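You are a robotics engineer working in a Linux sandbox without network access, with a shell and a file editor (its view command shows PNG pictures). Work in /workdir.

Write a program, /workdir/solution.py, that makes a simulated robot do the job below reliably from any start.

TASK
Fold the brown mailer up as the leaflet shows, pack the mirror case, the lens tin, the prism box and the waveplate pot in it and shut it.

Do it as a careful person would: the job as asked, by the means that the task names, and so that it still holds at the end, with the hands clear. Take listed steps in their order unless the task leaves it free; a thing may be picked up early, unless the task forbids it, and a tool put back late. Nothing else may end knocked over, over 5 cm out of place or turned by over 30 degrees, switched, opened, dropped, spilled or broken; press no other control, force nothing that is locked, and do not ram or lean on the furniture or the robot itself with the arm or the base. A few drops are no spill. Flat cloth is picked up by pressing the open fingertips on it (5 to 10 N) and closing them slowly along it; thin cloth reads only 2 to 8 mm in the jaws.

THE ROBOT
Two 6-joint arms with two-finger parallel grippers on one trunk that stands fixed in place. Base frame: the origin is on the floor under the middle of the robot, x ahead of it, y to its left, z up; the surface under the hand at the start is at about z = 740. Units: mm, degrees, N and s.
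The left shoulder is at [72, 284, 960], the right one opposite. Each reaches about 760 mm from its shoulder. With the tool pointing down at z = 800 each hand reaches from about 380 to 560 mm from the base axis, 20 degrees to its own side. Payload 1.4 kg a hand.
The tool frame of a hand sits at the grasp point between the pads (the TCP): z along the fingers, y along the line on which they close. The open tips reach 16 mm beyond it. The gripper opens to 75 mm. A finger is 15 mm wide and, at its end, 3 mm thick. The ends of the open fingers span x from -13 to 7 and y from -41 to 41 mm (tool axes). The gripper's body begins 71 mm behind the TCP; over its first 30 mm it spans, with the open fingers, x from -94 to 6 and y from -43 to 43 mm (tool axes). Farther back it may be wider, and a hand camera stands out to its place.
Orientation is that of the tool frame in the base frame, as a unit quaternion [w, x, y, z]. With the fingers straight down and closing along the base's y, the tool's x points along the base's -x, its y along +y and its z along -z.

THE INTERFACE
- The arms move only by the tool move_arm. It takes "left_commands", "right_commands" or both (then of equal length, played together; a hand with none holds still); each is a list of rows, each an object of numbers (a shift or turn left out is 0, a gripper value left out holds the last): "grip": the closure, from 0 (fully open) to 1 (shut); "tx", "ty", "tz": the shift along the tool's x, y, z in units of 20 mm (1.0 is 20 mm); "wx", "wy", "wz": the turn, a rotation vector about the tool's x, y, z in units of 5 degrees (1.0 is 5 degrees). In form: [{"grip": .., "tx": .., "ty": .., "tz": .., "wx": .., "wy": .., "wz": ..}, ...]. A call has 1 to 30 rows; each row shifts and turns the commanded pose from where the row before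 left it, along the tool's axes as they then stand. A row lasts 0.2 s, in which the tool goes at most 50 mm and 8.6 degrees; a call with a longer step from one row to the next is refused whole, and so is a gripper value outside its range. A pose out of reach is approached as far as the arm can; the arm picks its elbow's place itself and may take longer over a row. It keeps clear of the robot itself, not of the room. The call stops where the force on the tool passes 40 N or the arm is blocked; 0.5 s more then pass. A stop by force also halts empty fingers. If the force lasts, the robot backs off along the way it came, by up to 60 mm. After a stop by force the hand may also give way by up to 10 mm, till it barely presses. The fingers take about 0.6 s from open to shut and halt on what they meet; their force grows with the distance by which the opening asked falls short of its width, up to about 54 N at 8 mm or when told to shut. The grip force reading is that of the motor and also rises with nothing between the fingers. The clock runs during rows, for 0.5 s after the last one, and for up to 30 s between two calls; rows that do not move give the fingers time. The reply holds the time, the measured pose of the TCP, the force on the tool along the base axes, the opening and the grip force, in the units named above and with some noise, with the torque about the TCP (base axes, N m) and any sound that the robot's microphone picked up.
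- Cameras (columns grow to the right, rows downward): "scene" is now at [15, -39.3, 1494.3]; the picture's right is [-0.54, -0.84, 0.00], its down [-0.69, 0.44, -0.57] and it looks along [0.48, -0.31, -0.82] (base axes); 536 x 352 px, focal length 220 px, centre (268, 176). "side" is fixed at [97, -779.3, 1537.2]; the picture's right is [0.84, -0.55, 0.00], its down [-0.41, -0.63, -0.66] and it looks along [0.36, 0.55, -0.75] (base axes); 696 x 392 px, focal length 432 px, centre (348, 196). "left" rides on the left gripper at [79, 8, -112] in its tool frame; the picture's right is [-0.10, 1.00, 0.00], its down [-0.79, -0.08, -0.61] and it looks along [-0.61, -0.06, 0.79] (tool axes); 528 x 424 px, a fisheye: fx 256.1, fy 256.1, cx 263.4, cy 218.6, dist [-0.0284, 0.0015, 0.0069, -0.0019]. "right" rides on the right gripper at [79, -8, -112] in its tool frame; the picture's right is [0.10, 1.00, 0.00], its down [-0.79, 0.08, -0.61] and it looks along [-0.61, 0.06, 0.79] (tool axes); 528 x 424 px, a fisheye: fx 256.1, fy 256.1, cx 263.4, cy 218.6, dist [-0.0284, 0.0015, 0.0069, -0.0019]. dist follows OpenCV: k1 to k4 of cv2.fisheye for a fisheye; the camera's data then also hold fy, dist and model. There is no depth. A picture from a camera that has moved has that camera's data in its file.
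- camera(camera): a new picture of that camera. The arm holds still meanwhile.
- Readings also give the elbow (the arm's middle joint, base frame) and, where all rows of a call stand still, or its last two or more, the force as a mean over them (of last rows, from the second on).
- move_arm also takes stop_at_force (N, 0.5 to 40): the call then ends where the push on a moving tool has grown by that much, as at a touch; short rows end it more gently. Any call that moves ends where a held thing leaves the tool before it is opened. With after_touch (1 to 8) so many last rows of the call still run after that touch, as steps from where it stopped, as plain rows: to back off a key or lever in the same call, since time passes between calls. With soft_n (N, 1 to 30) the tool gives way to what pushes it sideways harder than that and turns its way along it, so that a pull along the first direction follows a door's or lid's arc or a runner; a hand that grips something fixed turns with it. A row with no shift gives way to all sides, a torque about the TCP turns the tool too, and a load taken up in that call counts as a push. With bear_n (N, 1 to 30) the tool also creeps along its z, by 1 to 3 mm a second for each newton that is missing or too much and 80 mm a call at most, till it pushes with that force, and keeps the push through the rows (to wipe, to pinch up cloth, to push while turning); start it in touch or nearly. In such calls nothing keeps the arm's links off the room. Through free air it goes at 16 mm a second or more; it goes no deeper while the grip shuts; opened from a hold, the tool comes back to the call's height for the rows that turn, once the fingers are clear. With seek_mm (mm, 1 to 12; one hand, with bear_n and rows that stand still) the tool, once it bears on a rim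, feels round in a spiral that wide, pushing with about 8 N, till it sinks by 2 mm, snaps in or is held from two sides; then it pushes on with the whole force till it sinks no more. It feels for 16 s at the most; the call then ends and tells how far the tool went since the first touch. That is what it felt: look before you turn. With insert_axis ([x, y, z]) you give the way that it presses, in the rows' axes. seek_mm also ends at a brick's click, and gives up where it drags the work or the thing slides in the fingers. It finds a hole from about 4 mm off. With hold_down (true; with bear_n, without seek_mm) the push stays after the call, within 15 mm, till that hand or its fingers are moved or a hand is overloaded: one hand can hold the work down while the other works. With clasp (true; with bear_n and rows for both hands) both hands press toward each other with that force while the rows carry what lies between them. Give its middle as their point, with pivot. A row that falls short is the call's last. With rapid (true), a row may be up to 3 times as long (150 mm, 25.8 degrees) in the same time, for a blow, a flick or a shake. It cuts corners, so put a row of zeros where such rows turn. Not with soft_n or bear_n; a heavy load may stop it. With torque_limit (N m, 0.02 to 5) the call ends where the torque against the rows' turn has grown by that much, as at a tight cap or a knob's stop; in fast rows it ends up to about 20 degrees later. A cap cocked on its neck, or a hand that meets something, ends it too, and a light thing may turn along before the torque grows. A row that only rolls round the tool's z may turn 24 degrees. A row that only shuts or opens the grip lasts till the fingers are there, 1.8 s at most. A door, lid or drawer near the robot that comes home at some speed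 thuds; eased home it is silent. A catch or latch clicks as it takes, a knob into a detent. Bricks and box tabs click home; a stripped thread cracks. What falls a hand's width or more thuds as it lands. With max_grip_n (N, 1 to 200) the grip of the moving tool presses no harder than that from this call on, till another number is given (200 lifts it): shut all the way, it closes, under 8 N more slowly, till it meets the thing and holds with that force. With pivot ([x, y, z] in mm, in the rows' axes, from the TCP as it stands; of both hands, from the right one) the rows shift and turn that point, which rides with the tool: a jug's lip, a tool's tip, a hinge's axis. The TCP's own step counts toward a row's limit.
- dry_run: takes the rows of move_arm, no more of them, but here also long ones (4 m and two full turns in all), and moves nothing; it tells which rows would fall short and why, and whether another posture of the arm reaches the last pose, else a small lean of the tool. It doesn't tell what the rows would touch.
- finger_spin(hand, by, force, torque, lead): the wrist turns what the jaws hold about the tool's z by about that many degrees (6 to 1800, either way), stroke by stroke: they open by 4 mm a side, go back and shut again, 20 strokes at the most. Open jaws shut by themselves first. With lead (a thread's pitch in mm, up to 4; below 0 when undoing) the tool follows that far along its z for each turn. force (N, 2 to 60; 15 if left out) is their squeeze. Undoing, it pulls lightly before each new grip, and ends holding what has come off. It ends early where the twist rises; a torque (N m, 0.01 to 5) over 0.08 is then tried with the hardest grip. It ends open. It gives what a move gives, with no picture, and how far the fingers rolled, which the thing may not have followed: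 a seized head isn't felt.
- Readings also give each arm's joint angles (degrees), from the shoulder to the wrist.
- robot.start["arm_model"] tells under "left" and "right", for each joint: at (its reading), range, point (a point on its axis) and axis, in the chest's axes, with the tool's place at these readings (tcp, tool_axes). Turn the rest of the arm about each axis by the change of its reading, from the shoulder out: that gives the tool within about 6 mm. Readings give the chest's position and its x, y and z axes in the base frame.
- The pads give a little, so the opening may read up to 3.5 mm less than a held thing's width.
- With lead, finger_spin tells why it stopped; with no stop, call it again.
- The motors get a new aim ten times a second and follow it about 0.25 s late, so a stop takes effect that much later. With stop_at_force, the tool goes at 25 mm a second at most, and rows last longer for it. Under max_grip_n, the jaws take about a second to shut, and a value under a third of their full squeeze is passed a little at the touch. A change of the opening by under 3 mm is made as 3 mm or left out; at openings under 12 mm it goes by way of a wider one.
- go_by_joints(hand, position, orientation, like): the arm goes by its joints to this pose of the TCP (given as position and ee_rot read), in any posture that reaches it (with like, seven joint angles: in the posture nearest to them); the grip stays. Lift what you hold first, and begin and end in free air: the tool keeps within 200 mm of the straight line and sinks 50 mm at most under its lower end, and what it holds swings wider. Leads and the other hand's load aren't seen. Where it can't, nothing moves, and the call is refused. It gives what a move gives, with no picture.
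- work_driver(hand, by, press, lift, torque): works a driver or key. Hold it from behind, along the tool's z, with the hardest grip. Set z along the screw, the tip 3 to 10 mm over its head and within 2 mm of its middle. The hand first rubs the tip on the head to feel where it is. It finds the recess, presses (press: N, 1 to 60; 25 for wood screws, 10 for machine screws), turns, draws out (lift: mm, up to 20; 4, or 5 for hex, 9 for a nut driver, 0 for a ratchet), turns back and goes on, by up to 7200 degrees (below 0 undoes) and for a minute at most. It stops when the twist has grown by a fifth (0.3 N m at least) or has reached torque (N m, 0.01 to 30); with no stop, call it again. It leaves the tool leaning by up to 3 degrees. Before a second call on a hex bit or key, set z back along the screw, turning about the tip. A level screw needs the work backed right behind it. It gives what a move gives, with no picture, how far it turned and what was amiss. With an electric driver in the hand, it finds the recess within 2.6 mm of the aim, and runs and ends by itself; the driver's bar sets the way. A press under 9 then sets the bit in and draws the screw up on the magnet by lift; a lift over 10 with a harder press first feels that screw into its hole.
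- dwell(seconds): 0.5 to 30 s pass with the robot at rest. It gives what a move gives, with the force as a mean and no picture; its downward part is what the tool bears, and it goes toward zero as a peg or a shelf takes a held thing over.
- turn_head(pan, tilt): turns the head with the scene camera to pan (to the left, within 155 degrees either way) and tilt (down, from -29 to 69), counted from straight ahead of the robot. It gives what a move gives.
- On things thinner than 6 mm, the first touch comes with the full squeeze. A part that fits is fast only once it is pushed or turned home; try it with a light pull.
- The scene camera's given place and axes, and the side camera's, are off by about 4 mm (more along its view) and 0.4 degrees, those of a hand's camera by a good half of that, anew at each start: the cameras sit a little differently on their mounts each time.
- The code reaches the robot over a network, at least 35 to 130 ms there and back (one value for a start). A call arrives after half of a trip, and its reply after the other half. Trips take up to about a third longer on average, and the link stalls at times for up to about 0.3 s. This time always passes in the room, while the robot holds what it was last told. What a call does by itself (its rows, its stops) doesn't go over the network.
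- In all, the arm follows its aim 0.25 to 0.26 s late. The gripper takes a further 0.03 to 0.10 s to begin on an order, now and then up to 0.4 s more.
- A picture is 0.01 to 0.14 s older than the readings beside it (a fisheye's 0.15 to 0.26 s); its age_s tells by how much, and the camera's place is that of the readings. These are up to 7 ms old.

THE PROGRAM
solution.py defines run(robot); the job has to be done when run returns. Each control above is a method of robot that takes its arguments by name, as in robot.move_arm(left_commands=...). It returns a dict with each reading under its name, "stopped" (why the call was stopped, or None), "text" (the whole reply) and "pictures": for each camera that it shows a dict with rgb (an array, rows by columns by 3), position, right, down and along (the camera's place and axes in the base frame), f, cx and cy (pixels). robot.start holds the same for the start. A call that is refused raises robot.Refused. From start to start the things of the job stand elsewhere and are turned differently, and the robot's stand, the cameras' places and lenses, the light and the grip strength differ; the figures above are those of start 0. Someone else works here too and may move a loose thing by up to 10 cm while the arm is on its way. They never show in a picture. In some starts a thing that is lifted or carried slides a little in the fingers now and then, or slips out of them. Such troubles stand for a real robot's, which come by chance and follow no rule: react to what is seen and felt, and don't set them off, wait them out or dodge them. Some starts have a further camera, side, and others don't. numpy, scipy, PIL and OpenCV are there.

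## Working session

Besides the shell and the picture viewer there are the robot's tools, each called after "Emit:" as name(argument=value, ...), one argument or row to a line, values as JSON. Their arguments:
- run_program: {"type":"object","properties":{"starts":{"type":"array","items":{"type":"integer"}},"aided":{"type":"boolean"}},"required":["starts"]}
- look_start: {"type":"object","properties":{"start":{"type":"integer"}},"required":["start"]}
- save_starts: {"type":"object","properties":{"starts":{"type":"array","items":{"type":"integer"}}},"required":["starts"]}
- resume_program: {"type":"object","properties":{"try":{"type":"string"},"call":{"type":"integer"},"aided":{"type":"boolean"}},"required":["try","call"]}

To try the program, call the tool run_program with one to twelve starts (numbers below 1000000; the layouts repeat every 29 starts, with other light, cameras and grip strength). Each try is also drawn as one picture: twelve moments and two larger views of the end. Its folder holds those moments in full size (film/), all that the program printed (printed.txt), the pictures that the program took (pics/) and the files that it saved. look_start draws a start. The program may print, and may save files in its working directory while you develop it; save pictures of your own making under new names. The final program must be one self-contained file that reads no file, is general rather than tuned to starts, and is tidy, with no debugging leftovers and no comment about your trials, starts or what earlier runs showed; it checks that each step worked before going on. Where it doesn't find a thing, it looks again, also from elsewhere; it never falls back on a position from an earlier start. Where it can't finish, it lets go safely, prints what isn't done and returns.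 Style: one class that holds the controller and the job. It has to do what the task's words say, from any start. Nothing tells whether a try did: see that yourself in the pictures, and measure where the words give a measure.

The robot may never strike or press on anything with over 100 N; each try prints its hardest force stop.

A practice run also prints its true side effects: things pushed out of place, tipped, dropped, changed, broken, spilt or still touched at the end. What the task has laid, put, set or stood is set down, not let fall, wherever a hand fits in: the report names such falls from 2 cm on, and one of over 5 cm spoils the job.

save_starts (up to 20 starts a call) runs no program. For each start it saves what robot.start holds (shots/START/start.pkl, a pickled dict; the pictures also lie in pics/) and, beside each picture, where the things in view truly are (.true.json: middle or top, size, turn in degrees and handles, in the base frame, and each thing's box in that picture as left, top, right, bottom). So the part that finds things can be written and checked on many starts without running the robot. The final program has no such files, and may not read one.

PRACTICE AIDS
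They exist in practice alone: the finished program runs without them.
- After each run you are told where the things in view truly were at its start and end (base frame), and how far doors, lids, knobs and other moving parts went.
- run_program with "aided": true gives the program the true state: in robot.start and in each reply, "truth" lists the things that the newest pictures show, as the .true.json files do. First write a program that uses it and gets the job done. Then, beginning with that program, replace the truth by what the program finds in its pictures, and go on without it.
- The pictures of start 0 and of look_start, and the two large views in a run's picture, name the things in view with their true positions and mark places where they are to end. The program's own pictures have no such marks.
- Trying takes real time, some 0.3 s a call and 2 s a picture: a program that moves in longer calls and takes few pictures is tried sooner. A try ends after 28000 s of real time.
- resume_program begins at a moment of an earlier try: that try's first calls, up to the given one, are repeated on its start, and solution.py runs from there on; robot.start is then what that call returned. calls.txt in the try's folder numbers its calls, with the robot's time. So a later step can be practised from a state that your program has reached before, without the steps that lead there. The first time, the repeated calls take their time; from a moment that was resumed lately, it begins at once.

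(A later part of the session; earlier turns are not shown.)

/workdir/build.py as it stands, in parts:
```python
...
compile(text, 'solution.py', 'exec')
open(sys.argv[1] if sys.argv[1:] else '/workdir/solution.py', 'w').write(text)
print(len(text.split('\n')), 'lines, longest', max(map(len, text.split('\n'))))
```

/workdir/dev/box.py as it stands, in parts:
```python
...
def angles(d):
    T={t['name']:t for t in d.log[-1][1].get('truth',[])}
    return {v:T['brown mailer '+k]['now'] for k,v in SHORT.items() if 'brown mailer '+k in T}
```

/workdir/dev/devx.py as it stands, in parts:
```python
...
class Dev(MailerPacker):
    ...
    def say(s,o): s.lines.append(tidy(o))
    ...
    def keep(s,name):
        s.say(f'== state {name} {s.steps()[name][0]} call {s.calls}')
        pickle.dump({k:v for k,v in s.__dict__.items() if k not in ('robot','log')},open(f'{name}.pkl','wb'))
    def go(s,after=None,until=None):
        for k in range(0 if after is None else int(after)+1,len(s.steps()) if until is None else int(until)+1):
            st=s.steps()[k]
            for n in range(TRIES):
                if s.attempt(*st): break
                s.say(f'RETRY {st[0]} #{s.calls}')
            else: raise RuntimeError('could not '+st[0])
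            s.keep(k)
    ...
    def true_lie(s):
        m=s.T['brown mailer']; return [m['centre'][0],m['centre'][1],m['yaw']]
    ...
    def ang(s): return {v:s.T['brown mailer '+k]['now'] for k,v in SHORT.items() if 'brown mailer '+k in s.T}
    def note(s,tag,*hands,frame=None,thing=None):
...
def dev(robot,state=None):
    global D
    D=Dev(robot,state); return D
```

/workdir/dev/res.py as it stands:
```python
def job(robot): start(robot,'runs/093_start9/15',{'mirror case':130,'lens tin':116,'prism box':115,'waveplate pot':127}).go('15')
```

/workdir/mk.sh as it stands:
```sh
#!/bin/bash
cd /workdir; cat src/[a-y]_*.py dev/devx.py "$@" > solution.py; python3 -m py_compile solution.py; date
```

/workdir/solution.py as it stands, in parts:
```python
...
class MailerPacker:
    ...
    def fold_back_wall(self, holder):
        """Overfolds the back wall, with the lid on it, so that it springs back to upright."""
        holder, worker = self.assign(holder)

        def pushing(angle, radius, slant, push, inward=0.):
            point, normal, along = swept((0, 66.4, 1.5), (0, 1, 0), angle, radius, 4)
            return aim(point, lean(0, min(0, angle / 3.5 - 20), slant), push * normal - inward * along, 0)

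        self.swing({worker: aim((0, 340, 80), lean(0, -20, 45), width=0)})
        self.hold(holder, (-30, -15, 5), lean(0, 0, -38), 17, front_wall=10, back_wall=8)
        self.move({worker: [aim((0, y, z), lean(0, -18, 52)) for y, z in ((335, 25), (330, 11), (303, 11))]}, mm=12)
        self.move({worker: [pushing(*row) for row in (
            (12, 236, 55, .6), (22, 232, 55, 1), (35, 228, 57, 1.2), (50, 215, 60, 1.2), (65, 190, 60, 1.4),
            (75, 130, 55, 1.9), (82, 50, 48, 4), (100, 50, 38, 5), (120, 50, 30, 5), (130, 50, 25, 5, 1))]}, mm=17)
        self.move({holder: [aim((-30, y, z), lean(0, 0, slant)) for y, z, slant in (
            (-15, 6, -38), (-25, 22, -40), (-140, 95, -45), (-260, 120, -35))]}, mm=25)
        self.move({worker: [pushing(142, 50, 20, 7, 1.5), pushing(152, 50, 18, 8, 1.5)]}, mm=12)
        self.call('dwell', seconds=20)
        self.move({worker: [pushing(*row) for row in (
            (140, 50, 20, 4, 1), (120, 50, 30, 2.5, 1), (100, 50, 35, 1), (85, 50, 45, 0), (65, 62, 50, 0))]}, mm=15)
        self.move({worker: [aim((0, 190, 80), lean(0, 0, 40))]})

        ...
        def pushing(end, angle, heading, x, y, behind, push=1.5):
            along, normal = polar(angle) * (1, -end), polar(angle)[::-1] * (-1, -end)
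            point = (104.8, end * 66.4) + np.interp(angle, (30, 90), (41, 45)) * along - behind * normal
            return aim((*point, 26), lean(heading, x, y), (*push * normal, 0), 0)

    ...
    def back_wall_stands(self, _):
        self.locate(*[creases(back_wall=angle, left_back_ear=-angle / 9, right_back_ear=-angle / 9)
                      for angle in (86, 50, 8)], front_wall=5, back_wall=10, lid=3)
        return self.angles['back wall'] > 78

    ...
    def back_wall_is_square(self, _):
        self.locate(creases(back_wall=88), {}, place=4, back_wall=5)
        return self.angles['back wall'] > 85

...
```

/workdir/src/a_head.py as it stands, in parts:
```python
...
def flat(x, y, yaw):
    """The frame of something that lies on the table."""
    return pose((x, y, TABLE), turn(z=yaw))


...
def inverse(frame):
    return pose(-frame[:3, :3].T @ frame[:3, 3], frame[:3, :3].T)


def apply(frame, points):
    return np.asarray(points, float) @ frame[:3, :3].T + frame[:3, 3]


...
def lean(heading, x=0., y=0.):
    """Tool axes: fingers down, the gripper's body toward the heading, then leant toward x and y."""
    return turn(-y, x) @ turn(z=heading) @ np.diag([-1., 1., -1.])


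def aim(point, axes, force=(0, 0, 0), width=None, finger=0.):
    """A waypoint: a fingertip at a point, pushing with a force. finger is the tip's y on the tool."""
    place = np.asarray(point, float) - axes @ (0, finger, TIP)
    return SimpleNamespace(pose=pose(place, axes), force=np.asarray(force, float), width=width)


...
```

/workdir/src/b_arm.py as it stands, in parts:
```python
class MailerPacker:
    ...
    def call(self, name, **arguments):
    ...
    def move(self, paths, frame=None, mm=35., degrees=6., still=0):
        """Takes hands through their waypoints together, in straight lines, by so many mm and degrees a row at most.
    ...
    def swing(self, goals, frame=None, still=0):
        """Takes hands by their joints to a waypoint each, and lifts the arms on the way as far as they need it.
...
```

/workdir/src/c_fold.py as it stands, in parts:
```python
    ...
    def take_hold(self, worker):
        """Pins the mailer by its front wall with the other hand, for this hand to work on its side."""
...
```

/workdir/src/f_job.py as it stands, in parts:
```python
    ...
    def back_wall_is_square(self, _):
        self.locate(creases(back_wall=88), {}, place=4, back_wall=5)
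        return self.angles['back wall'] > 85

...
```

View /workdir/tmp/a.png

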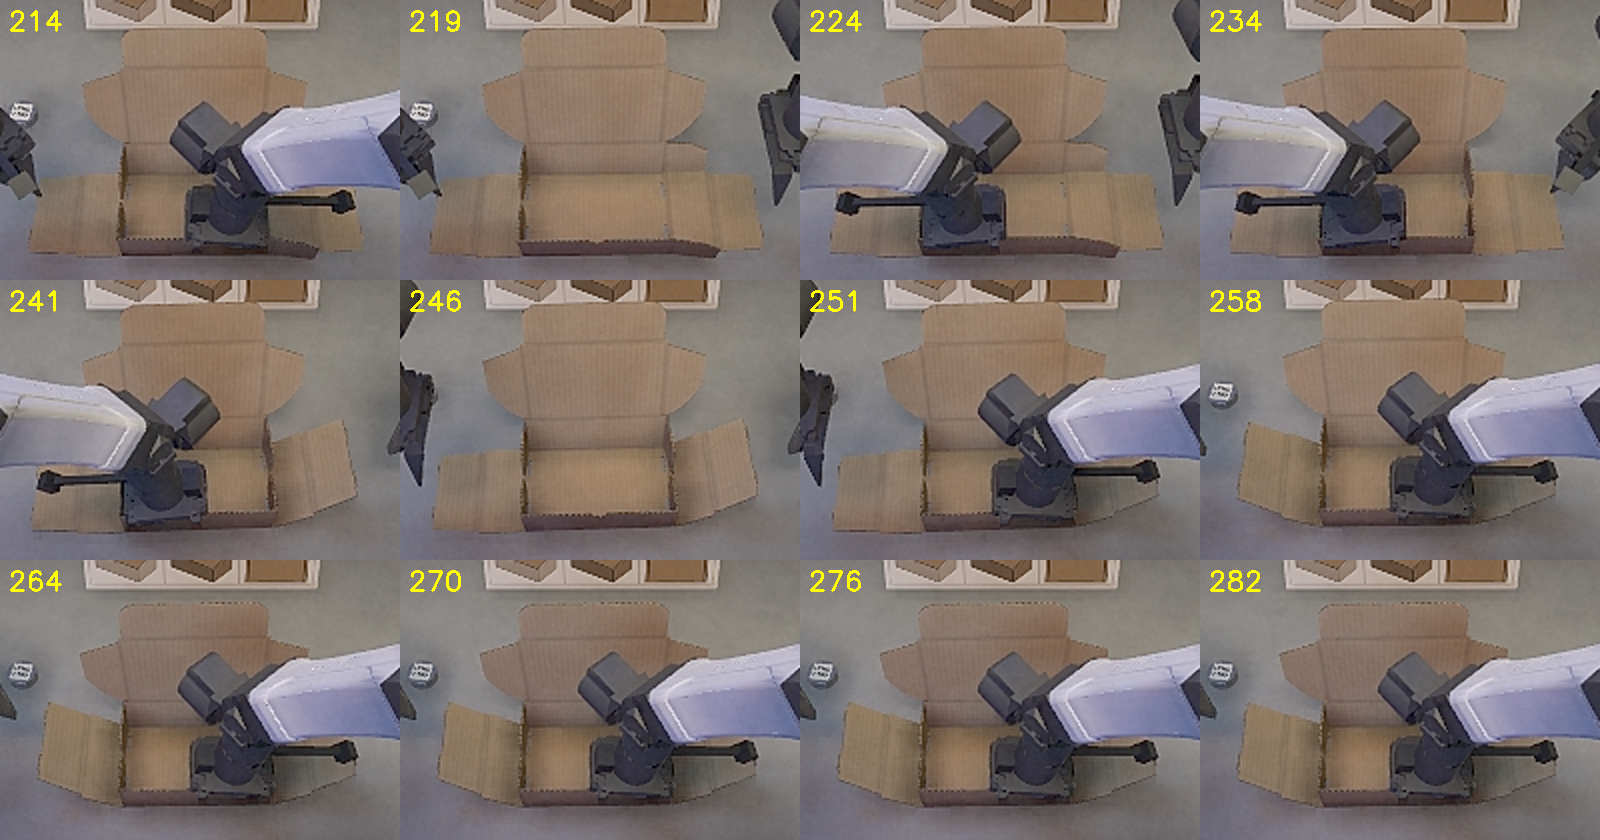

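```bash
cd /workdir && cat dev/full.py res.sh; grep -h -A1 "^nudge" runs/0{73,75,81,93,94}*/notes.txt | grep -v '^--' | paste - - | sed -E 's/ \| /|/; s/F\[.*w0.0//; s/d=[-0-9,]+//g' | cut -c1-150 | head -50
```

```text
def job(robot):
    dev(robot).go()
#!/bin/bash
# ./res.sh RUN STATE [UNTIL] : builds a solution.py that goes on after a kept state
cd /workdir; R=$(ls -d runs/$1*); U=None; [ -n "$3" ] && U="'$3'"
echo "def job(robot): dev(robot,'$R/$2').go('$2',$U)" > dev/res.py; ./mk.sh dev/res.py; echo $R; grep "== state $2 " $R/notes.txt
nudge #254  tilt 1 LW=3|l [130 68 110] e[2 -2 -2] 	 fit 0.89 w973/1016 BW~90(88) #257  BW=88 LBE=86 LW=1
nudge #256  tilt 1 RW=5|r [129 69 109] e[1 -1 -3] 	 fit 0.92 w675/710 BW~88(85) #259  BW=85 RW=2
nudge #258  tilt 1 FW=90 LW=3|l [129 69 112] e[1 -1 0] 	 fit 0.92 w567/589 BW~89(88) #261  BW=88 LW=2
nudge #290  LW=3|l [129 68 110] e[1 -2 -2] 	 fit 0.91 w872/913 BW~90(88) #293  BW=88 LW=1
nudge #273  tilt 1 LW=3|l [130 68 111] e[2 -2 -1] 	 fit 0.90 w1343/1376 BW~88(88) #276  BW=88 LBE=86 LW=2
nudge #278  LW=3|l [129 70 109] e[1 0 -3] 	 fit 0.92 w740/779 BW~89(87) #281  BW=87 LBE=86 LW=2
nudge #232  tilt 1 RBE=86 RW=4|r [128 70 109] e[0 0 -3] 	 fit 0.93 w743/794 BW~86(86) #235  BW=86 RW=2
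nudge #296  tilt 1 RBE=88 RW=3|r [129 70 110] e[1 0 -2] 	 fit 0.90 w971/1018 BW~87(87) #299  BW=87 RBE=86 RW=2
nudge #312  LW=2|l [129 69 110] e[1 -1 -2] 	 fit 0.94 w499/541 BW~88(87) #315  BW=87
nudge #244  RW=2|r [128 68 110] e[0 -2 -2] 	 fit 0.92 w740/789 BW~88(86) #247  BW=86
nudge #275  RBE=88 LW=3|l [128 70 109] e[0 0 -3] 	 fit 0.94 w560/593 BW~87(75) #278  RBE=86 LW=2
nudge #280  LW=2|l [129 70 109] e[1 0 -3] 	 fit 0.93 w1099/1140 BW~88(87) #283  BW=87
nudge #267  RW=3|r [128 70 109] e[0 0 -3] 	 fit 0.92 w826/865 BW~91(88) #270  BW=88 RW=1
nudge #244  tilt 1 RW=4|r [128 70 111] e[0 0 -1] 	 fit 0.94 w453/501 BW~88(87) #247  BW=87 RW=2
nudge #255  RW=3|r [129 70 109] e[1 0 -3] 	 fit 0.92 w886/922 BW~88(74) #258 
nudge #281  LW=2|l [129 68 110] e[1 -2 -2] 	 fit 0.93 w559/598 BW~88(88) #284  BW=88
nudge #260  tilt 1 RW=3|r [129 71 110] e[1 1 -2] 	 fit 0.93 w651/687 BW~90(87) #263  BW=87 RW=2
nudge #269  LW=3|l [127 68 110] e[-1 -2 -2] 	 fit 0.88 w1063/1126 BW~91(89) #272  BW=89
nudge #261  RW=3|r [130 70 109] e[2 0 -3] 	 fit 0.93 w630/664 BW~87(86) #264  BW=86
nudge #266  LW=3|l [129 70 110] e[1 0 -2] 	 fit 0.92 w800/832 BW~89(75) #269 
nudge #232  RBE=87 RW=4|r [130 70 110] e[2 0 -2] 	 fit 0.92 w743/783 BW~88(87) #235  BW=87 RW=2
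nudge #262  LW=2|l [128 68 109] e[0 -2 -3] 	 fit 0.90 w1057/1103 BW~87(87) #265  BW=87
nudge #258  RW=4|r [129 70 111] e[1 0 -1] 	 fit 0.92 w656/684 BW~88(75) #261  RW=2
nudge #261  LW=4|l [130 70 110] e[2 0 -2] 	 fit 0.95 w391/430 BW~86(74) #264  LW=2
nudge #268  LW=3|l [127 68 111] e[-1 -2 -1] 	 fit 0.94 w619/648 BW~89(87) #271  BW=87
nudge #261  LBE=87 RW=3|r [128 70 109] e[0 0 -3] 	 fit 0.92 w839/873 BW~86(85) #264  BW=85 LBE=85
nudge #239  tilt 1 LW=3|l [128 70 110] e[0 0 -2] 	 fit 0.93 w689/723 BW~88(87) #242  BW=87 LW=2
nudge #256  LW=2|l [128 68 109] e[0 -2 -3] 	 fit 0.90 w1834/1865 BW~88(87) #259  BW=87
nudge #257  RW=3|r [129 70 110] e[1 0 -2] 	 fit 0.91 w722/764 BW~89(76) #260  RW=1
nudge #259  tilt 1 RW=4|r [129 70 112] e[1 0 0] 	 fit 0.91 w1024/1072 BW~91(88) #262  BW=88 RW=2
nudge #272  LW=3|l [129 71 111] e[1 1 -1] 	 fit 0.90 w1437/1464 BW~86(86) #275  BW=86 LW=2
nudge #268  tilt 1 LW=3|l [127 71 111] e[-1 1 -1] 	 fit 0.93 w535/584 BW~90(88) #271  BW=88
nudge #316  LW=2|l [128 70 109] e[0 0 -3] 	 fit 0.94 w482/527 BW~88(87) #319  BW=87
nudge #244  tilt 1 RW=4|r [129 69 109] e[1 -1 -3] 	 fit 0.95 w425/470 BW~88(88) #247  BW=88 RBE=86 RW=2
nudge #260  tilt 1 RW=4|r [130 71 109] e[2 1 -3] 	 fit 0.91 w1047/1106 BW~90(76) #263  RW=2
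nudge #273  LW=3|l [130 69 109] e[2 -1 -3] 	 fit 0.94 w510/547 BW~88(87) #276  BW=87
nudge #244  tilt 1 LBE=87 RW=3|r [130 69 110] e[2 -1 -2] 	 fit 0.92 w808/842 BW~88(86) #247  BW=86 LBE=86 RW=2
nudge #261  RW=4|r [129 70 111] e[1 0 -1] 	 fit 0.94 w612/644 BW~87(85) #264  BW=85 RW=2
nudge #259  RW=3|r [129 69 110] e[1 -1 -2] 	 fit 0.94 w450/501 BW~87(87) #262  BW=87 RBE=86 RW=2
```

```bash
cd /workdir && cat > dev/e90.py <<'E'
def job(robot):
    s=dev(robot); s.go(None,9)
    def behind(x, y, push=0.): return aim((x, y, 112), lean(90, 42, -6), (0, -push, 0), 0)
    def bw():
        m=s.T['brown mailer']; F=flat(*s.true_lie())
        return ' '.join(f"{k} {apply(inverse(F),s.T['brown mailer '+k]['centre']).round(1)}" for k in ('lid','tuck flap') if 'brown mailer '+k in s.T)+f' {s.ang().get("BW")} LID {s.ang().get("LID")}'
    worker=s.first
    for y,wait in ((70,0),(66,0),(62,0),(62,8)):
        s.take_hold(worker); s.say('before '+bw())
        s.swing({worker: behind(235, 20)})
        s.move({worker: [behind(215, 60), behind(190, 122), behind(128, 122)]}, mm=20)
        s.move({worker: [behind(128, y, .5)]}, mm=10, still=3)
        if wait: s.call('dwell',seconds=wait)
        s.note(f'nudge {y} '+bw(), worker)
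        s.move({worker: [behind(128, 80), behind(128, 100)]}, mm=4)
        s.move({worker: [behind(200, 100), behind(240, 20)]}, mm=25)
        s.back_wall_is_square(worker); s.say('after '+bw())
    s.keep(10)
E
./mk.sh dev/e90.py
```

```text
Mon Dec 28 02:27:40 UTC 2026
```

Emit:
run_program(
  starts=[347],
  aided=true,
)

```text
start 347: the program ran to its end; ended at 627 s after 287 calls; force stops 0; side effects: wj mailer front is still touched; picture: runs/097_start347/film.png
truly, at the start (base frame, mm): brown mailer middle [432.0, 90.0, 741.0], turned 177.0 degrees; mirror case middle [341.0, 301.0, 749.0], turned -98.0 degrees; brown mailer inside top [432.0, 86.0, 743.0], turned 177.0 degrees; lens tin middle [565.0, 286.0, 749.0], turned -96.0 degrees; prism box middle [264.0, -184.0, 749.0], turned 167.0 degrees; waveplate pot middle [387.0, -358.0, 749.0], turned -106.0 degrees; brown mailer right lid wing middle [302.0, -99.0, 741.0], turned to 0.0 degrees (shut 90.0, open 0.0); brown mailer lid middle [422.0, -104.0, 741.0], turned to 0.0 degrees (shut 90.0, open 0.0); brown mailer right outer wall middle [292.0, 98.0, 741.0], turned to -0.0 degrees (shut 90.0, open 0.0); brown mailer right front ear middle [303.0, 194.0, 741.0], turned to -0.0 degrees (shut 90.0, open 0.0); brown mailer right back ear middle [293.0, 1.0, 741.0], turned to 0.0 degrees (shut 90.0, open 0.0); brown mailer right wall top middle [258.0, 100.0, 741.0], turned to -0.0 degrees (shut 90.0, open 0.0); brown mailer right inner wall middle [223.0, 101.0, 741.0], turned to -0.0 degrees (shut 90.0, open 0.0); brown mailer tuck flap middle [417.0, -197.0, 741.0], turned to -0.0 degrees (shut 90.0, open 0.0); brown mailer back wall middle [427.0, -8.0, 741.0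], turned to -0.0 degrees (shut 90.0, open 0.0); brown mailer front wall middle [437.0, 188.0, 741.0], turned to 0.0 degrees (shut 90.0, open 0.0)
truly, at the end (base frame, mm): brown mailer middle [399.0, 0.0, 742.0], turned -89.0 degrees; mirror case middle [393.0, 403.0, 749.0], turned -72.0 degrees; brown mailer inside top [403.0, 0.0, 743.0], turned -89.0 degrees; lens tin middle [565.0, 286.0, 749.0], turned -96.0 degrees; prism box middle [372.0, -450.0, 749.0], turned 155.0 degrees; waveplate pot middle [462.0, -430.0, 749.0], turned -113.0 degrees; brown mailer right front ear middle [363.0, -106.0, 773.0], turned to 89.1 degrees (shut 90.0, open 0.0); brown mailer front wall middle [331.0, -2.0, 773.0], turned to 87.7 degrees (shut 90.0, open 0.0); brown mailer left inner wall middle [396.0, 186.0, 806.0], turned to 1.3 degrees (shut 90.0, open 0.0); brown mailer right outer wall middle [401.0, -134.0, 761.0], turned to 37.5 degrees (shut 90.0, open 0.0); brown mailer right wall top middle [401.0, -161.0, 782.0], turned to 1.2 degrees (shut 90.0, open 0.0); brown mailer right back ear middle [440.0, -107.0, 775.0], turned to 85.8 degrees (shut 90.0, open 0.0); brown mailer left wall top middle [396.0, 160.0, 783.0], turned to 1.3 degrees (shut 90.0, open 0.0); brown mailer right inner wall middle [402.0, -188.0, 804.0], turned to 1.2 degrees (shut 90.0, open 0.0); brown mailer left lid wing middle [473.0, 121.0, 871.0], turned to 1.5 degrees (shut 90.0, open 0.0); brown mailer back wall middle [468.0, 1.0, 773.0], turned to 84.5 degrees (shut 90.0, open 0.0)
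truly, parts that move: brown mailer right lid wing turns from 90 (shut) to 0 (open) degrees: 0 at the start, 0 to 0.1 on the way, 0.1 at the end; brown mailer lid turns from 90 (shut) to 0 (open) degrees: 0 at the start, -4.1 to 1.4 on the way, 1.4 at the end; brown mailer right outer wall turns from 90 (shut) to 0 (open) degrees: -0 at the start, -0 to 84.2 on the way, 37.5 at the end; brown mailer right front ear turns from 90 (shut) to 0 (open) degrees: -0 at the start, -20.5 to 149.9 on the way, 89.1 at the end; brown mailer right back ear turns from 90 (shut) to 0 (open) degrees: 0 at the start, -15.8 to 144.4 on the way, 85.8 at the end; brown mailer right wall top turns from 90 (shut) to 0 (open) degrees: -0 at the start, -0 to 6.9 on the way, 1.2 at the end; brown mailer right inner wall turns from 90 (shut) to 0 (open) degrees: -0 at the start, -0.2 to 6.1 on the way, 1.2 at the end; brown mailer tuck flap turns from 90 (shut) to 0 (open) degrees: -0 at the start, -0.5 to 0.6 on the way, -0.4 at the end
DONE 287
```

```bash
cd /workdir; sed -n '/== state 3 /,$p' runs/097_start347/notes.txt | cut -c1-210; grep -h "^BW max" runs/0{73,75,81,93,94}*/notes.txt | sed -E 's/.*BW=([0-9]+).*\| ([lr] [^F]*)F.*/\1 \2/' | cut -c1-40 | sort | tr '\n' ';' | cut -c1-1500
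```

```text
== state 3 loosen the walls call 161
 fit 0.90 FW~28(28) BW~8(8) #166 d=0,0,-1
BW 130 #169 d=6,-2,-1 BW=127 LID=-4 | r [3 26 53] e[3 -12 11] F[-1 3 4] w0.0
BW max #172 d=6,-3,-1 BW=143 LID=1 LBE=-16 RBE=-16 | r [3 19 37] e[3 -6 9] F[-1 2 9] w0.0
BW rest #174 d=6,-6,0 BW=84 LBE=-3 RBE=-3
 fit 0.86 w2082/11571/12103 FW~25(28) BW~91(84) LID~-9(1) #175 d=1,0,0
== state 4 stand the back wall up call 175
 fit 0.86 w1038/1030 BW~91(84) #179 d=0,-0,0
FW max #183 d=0,0,-1 FW=144 LFE=-20 RFE=-20 | l [37 -25 33] e[2 -4 1] F[-1 -6 8] w0.0 | r [-49 6 7] e[1 -2 2] F[0 0 22] w0.0
FW rest #188 d=0,0,-1 FW=86 LFE=-8 RFE=-8
 fit 0.77 w3518/3429/3702/3621/3542/3001 FW~79(86) BW~95(84) LID~-11(1) #189 d=1,-7,1
== state 5 stand the front wall up call 189
 fit 0.68 w3340/3229 FW~81(86) BW~95(84) LID~-11(1) #190 d=2,-5,1
 fit 0.68 w3519/3533 FW~80(86) BW~96(84) LID~-11(1) #191 d=1,-6,1
 fit 0.72 w4147/3800 FW~77(86) BW~97(84) LID~-12(1) #193 d=1,-10,2
pinch #196 d=3,-0,1 FW=89 BW=81 | r [-35 -68 32] e[1 -1 -3] F[-2 1 0] w2.0
 fit 0.92 FW~76(86) BW~83(79) LID~-5(1) #203 d=-0,-1,0 FW=86 BW=79
pinch #206 d=-0,-2,0 FW=88 | r [-66 -68 33] e[2 -1 -2] F[1 0 2] w2.4
 fit 0.90 FW~76(88) BW~83(79) #208 d=-0,-1,-0
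back ear #212 d=-0,-2,0 BW=73 LBE=147 | l [68 43 31] e[-2 6 5] F[1 0 0] w0.0
front ear #216 d=-0,-2,0 LFE=150 LBE=87 | l [72 -43 26] e[1 -8 0] F[0 -1 1] w0.0
 fit 0.94 w549/1153 BW~77(73) #218 d=-0,-1,-1 LFE=89
== state 6 fold the left ears in call 218
 fit 0.94 FW~76(86) BW~75(73) LID~-3(1) #223 d=-1,-0,0 FW=86
pinch #226 d=-1,-0,0 FW=88 | l [-68 -67 35] e[0 0 0] F[0 -1 1] w2.4
 fit 0.95 FW~76(88) BW~76(74) #228 d=-1,-1,-0
back ear #232 d=-1,-1,0 RBE=144 | r [68 43 32] e[-2 7 6] F[0 -1 1] w0.0
front ear #236 d=-1,-1,0 RFE=150 RBE=86 | r [73 -41 25] e[1 -6 -1] F[1 0 0] w0.0
 fit 0.95 w431/1070 BW~76(74) #238 d=-0,-1,0 RFE=89
== state 7 fold the right ears in call 238
under #241 d=2,1,-1 tilt 12 FW=77 | r [234 -23 7] e[1 -1 -1] F[1 0 -1] w0.0 | l [-66 -64 62] e[2 -1 0] F[1 1 -1] w2.4
down #242 d=2,6,1 FW=88 RO=9 RT=5 RI=5 | r [230 -12 22] e[1 -2 -1] F[0 0 -1] w0.0 | l [-62 -62 37] e[6 5 2] F[2 0 19] w2.4
O up #243 d=2,6,1 RBE=88 RO=84 RT=7 | r [114 -10 108] e[-2 0 1] F[0 0 -1] w0.0
 fit 0.95 w488/612 BW~76(74) RO~37(38) #245 d=-1,-1,0 RO=38 RT=1 RI=1
== state 8 raise the right side call 245
 fit 0.94 FW~77(86) BW~74(74) LID~0(1) #250 d=-0,-0,0 RBE=86
pinch #253 d=-0,-2,0 | r [-70 -68 34] e[-2 -1 -1] F[1 0 2] w2.4
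 fit 0.94 FW~77(88) BW~74(74) #255 d=-1,-1,0
under #258 d=-4,-1,0 tilt 13 FW=76 | l [233 -22 8] e[0 0 -1] F[2 1 -2] w0.0 | r [-68 -65 62] e[0 -2 0] F[0 -1 -1] w2.4
down #259 d=-2,3,-1 tilt 1 FW=88 LO=10 LT=5 LI=4 | l [229 -12 23] e[1 -2 0] F[0 0 -1] w0.0 | r [-64 -64 36] e[4 3 1] F[1 1 16] w2.4
O up #260 d=-2,3,-1 LO=86 LT=7 | l [113 -9 106] e[-3 0 -1] F[1 -1 -1] w0.0
 fit 0.92 w930/1070 BW~74(74) LO~39(39) #262 d=-0,-1,0 LO=39 LT=1 LI=1
== state 9 raise the left side call 262
before lid [-1.4 92 124 ] tuck flap [-0.3 98 218 ] 73.6 LID 0.6
nudge 70 lid [0.8 102 125 ] tuck flap [-0.3 98 218 ] 73.6 LID 0.4 #265 d=-0,-1,0 RBE=87 LW=3 | l [128 69 110] e[0 -1 -2] F[1 2 0] w0.0
 fit 0.91 w1143/1269 BW~86(84) #268 d=-0,-1,0 BW=84 RBE=86
after lid [0.8 102 125 ] tuck flap [-0.3 98 218 ] 84.5 LID 0.4
before lid [0.8 102 125 ] tuck flap [-0.3 98 218 ] 84.5 LID 0.4
nudge 66 lid [0.3 77 129 ] tuck flap [-0.3 98 218 ] 84.5 LID 1.4 #271 d=-0,-1,0 tilt 1 RBE=88 | l [129 66 111] e[1 0 -1] F[0 3 0] w0.0
 fit 0.92 w1115/1113 BW~86(84) #274 d=0,-1,0 RBE=86
after lid [0.3 77 129 ] tuck flap [-0.3 98 218 ] 84.5 LID 1.4
before lid [0.3 77 129 ] tuck flap [-0.3 98 218 ] 84.5 LID 1.4
nudge 62 lid [0.3 77 129 ] tuck flap [-0.3 98 218 ] 84.5 LID 1.4 #277 d=0,-1,0 tilt 1 RBE=88 | l [128 64 111] e[0 2 -1] F[0 2 0] w0.0
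 fit 0.91 w1128/1130 BW~86(84) #280 d=0,-1,0 RBE=86
after lid [0.3 77 129 ] tuck flap [-0.3 98 218 ] 84.5 LID 1.4
before lid [0.3 77 129 ] tuck flap [-0.3 98 218 ] 84.5 LID 1.4
nudge 62 lid [0.3 77 129 ] tuck flap [0.7 98 218 ] 84.5 LID 1.4 #284 d=-1,-1,0 tilt 1 RBE=88 LW=4 | l [128 64 112] e[0 2 0] F[1 3 0] w0.0
 fit 0.91 w1103/1098 BW~86(84) #287 d=-1,-1,0 RBE=86 LW=2
after lid [0.3 77 129 ] tuck flap [0.7 98 218 ] 84.5 LID 1.4
== state 10 square the back wall call 287
144 l [1 16 38] e[1 -8 10] ;144 l [1 18 36] e[1 -6 8] ;144 l [2 19 38] e[2 -5 9] ;144 l [3 17 39] e[3 -7 10] ;144 l [4 15 39] e[4 -9 11] ;144 r [1 21 36] e[1 -3 8] ;145 l [1 18 38] e[1 -7 9] ;145 l [2 15 39] e[2 -9 10] ;145 l [2 17 38] e[2 -7 9] ;145 l [4 17 38] e[4 -8 10] ;145 r [1 15 40] e[1 -10 12] ;145 r [2 13 40] e[2 -11 12] ;145 r [2 14 39] e[2 -10 10] ;145 r [4 13 41] e[4 -11 13] ;146 l [1 14 39] e[1 -10 11] ;146 l [1 15 39] e[1 -9 10] ;146 l [1 17 36] e[1 -7 8] ;146 l [2 12 39] e[2 -12 11] ;146 l [2 15 39] e[2 -9 10] ;146 l [2 16 39] e[2 -8 10] ;146 r [0 15 39] e[0 -9 10] ;146 r [1 15 39] e[1 -9 11] ;146 r [2 12 40] e[2 -12 12] ;146 r [2 14 39] e[2 -10 11] ;146 r [2 15 39] e[2 -9 10] ;146 r [2 19 37] e[2 -5 9] ;146 r [3 15 40] e[3 -9 11] ;146 r [3 15 40] e[3 -9 11] ;146 r [4 14 40] e[4 -10 12] ;147 l [1 15 38] e[1 -9 9] ;147 l [1 15 39] e[1 -9 10] ;147 l [2 16 39] e[2 -8 10] ;147 l [2 17 39] e[2 -8 10] ;147 r [0 14 39] e[0 -10 11] ;147 r [2 14 38] e[2 -10 10] ;147 r [2 14 39] e[2 -10 10] ;147 r [3 14 39] e[3 -10 10] ;147 r [3 15 39] e[3 -9 10] ;148 r [1 14 39] e[1 -10 10] ;
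```

```bash
cd /workdir
cat > dev/e91.py <<'E'
BW={'push':8,'wait':20}
def job(robot):
    s=dev(robot); x,y=s.true_lie()[:2]
    plan={(316,-25):(8,2),(448,58):(8,4),(378,-29):(8,7),(431,-84):(8,10),(408,-152):(10,20),(506,82):(10,20),(347,71):(10,20),(432,90):(8,20)}
    k=min(plan,key=lambda k:np.hypot(k[0]-x,k[1]-y)); BW['push'],BW['wait']=plan[k]; s.say(f'plan {k} {BW}'); print(BW)
    s.go(None,12)
E
./mk.sh dev/e91.py && python3 - <<'E'
t=open('/workdir/solution.py').read()
a="""pushing(152, 50, 18, 8, 1.5)]}, mm=12)
        self.call('dwell', seconds=20)"""
assert a in t
t=t.replace(a,"""pushing(152, 50, 18, BW['push'], 1.5)]}, mm=12)
        self.call('dwell', seconds=BW['wait'])""")
for a,b in (("return self.angles['back wall'] > 85","return self.angles['back wall'] > 76"),("return self.angles['back wall'] > 78","return self.angles['back wall'] > 66")):
    assert a in t; t=t.replace(a,b)
open('/workdir/solution.py','w').write(t)
E
```

```text
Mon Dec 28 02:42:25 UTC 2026
```

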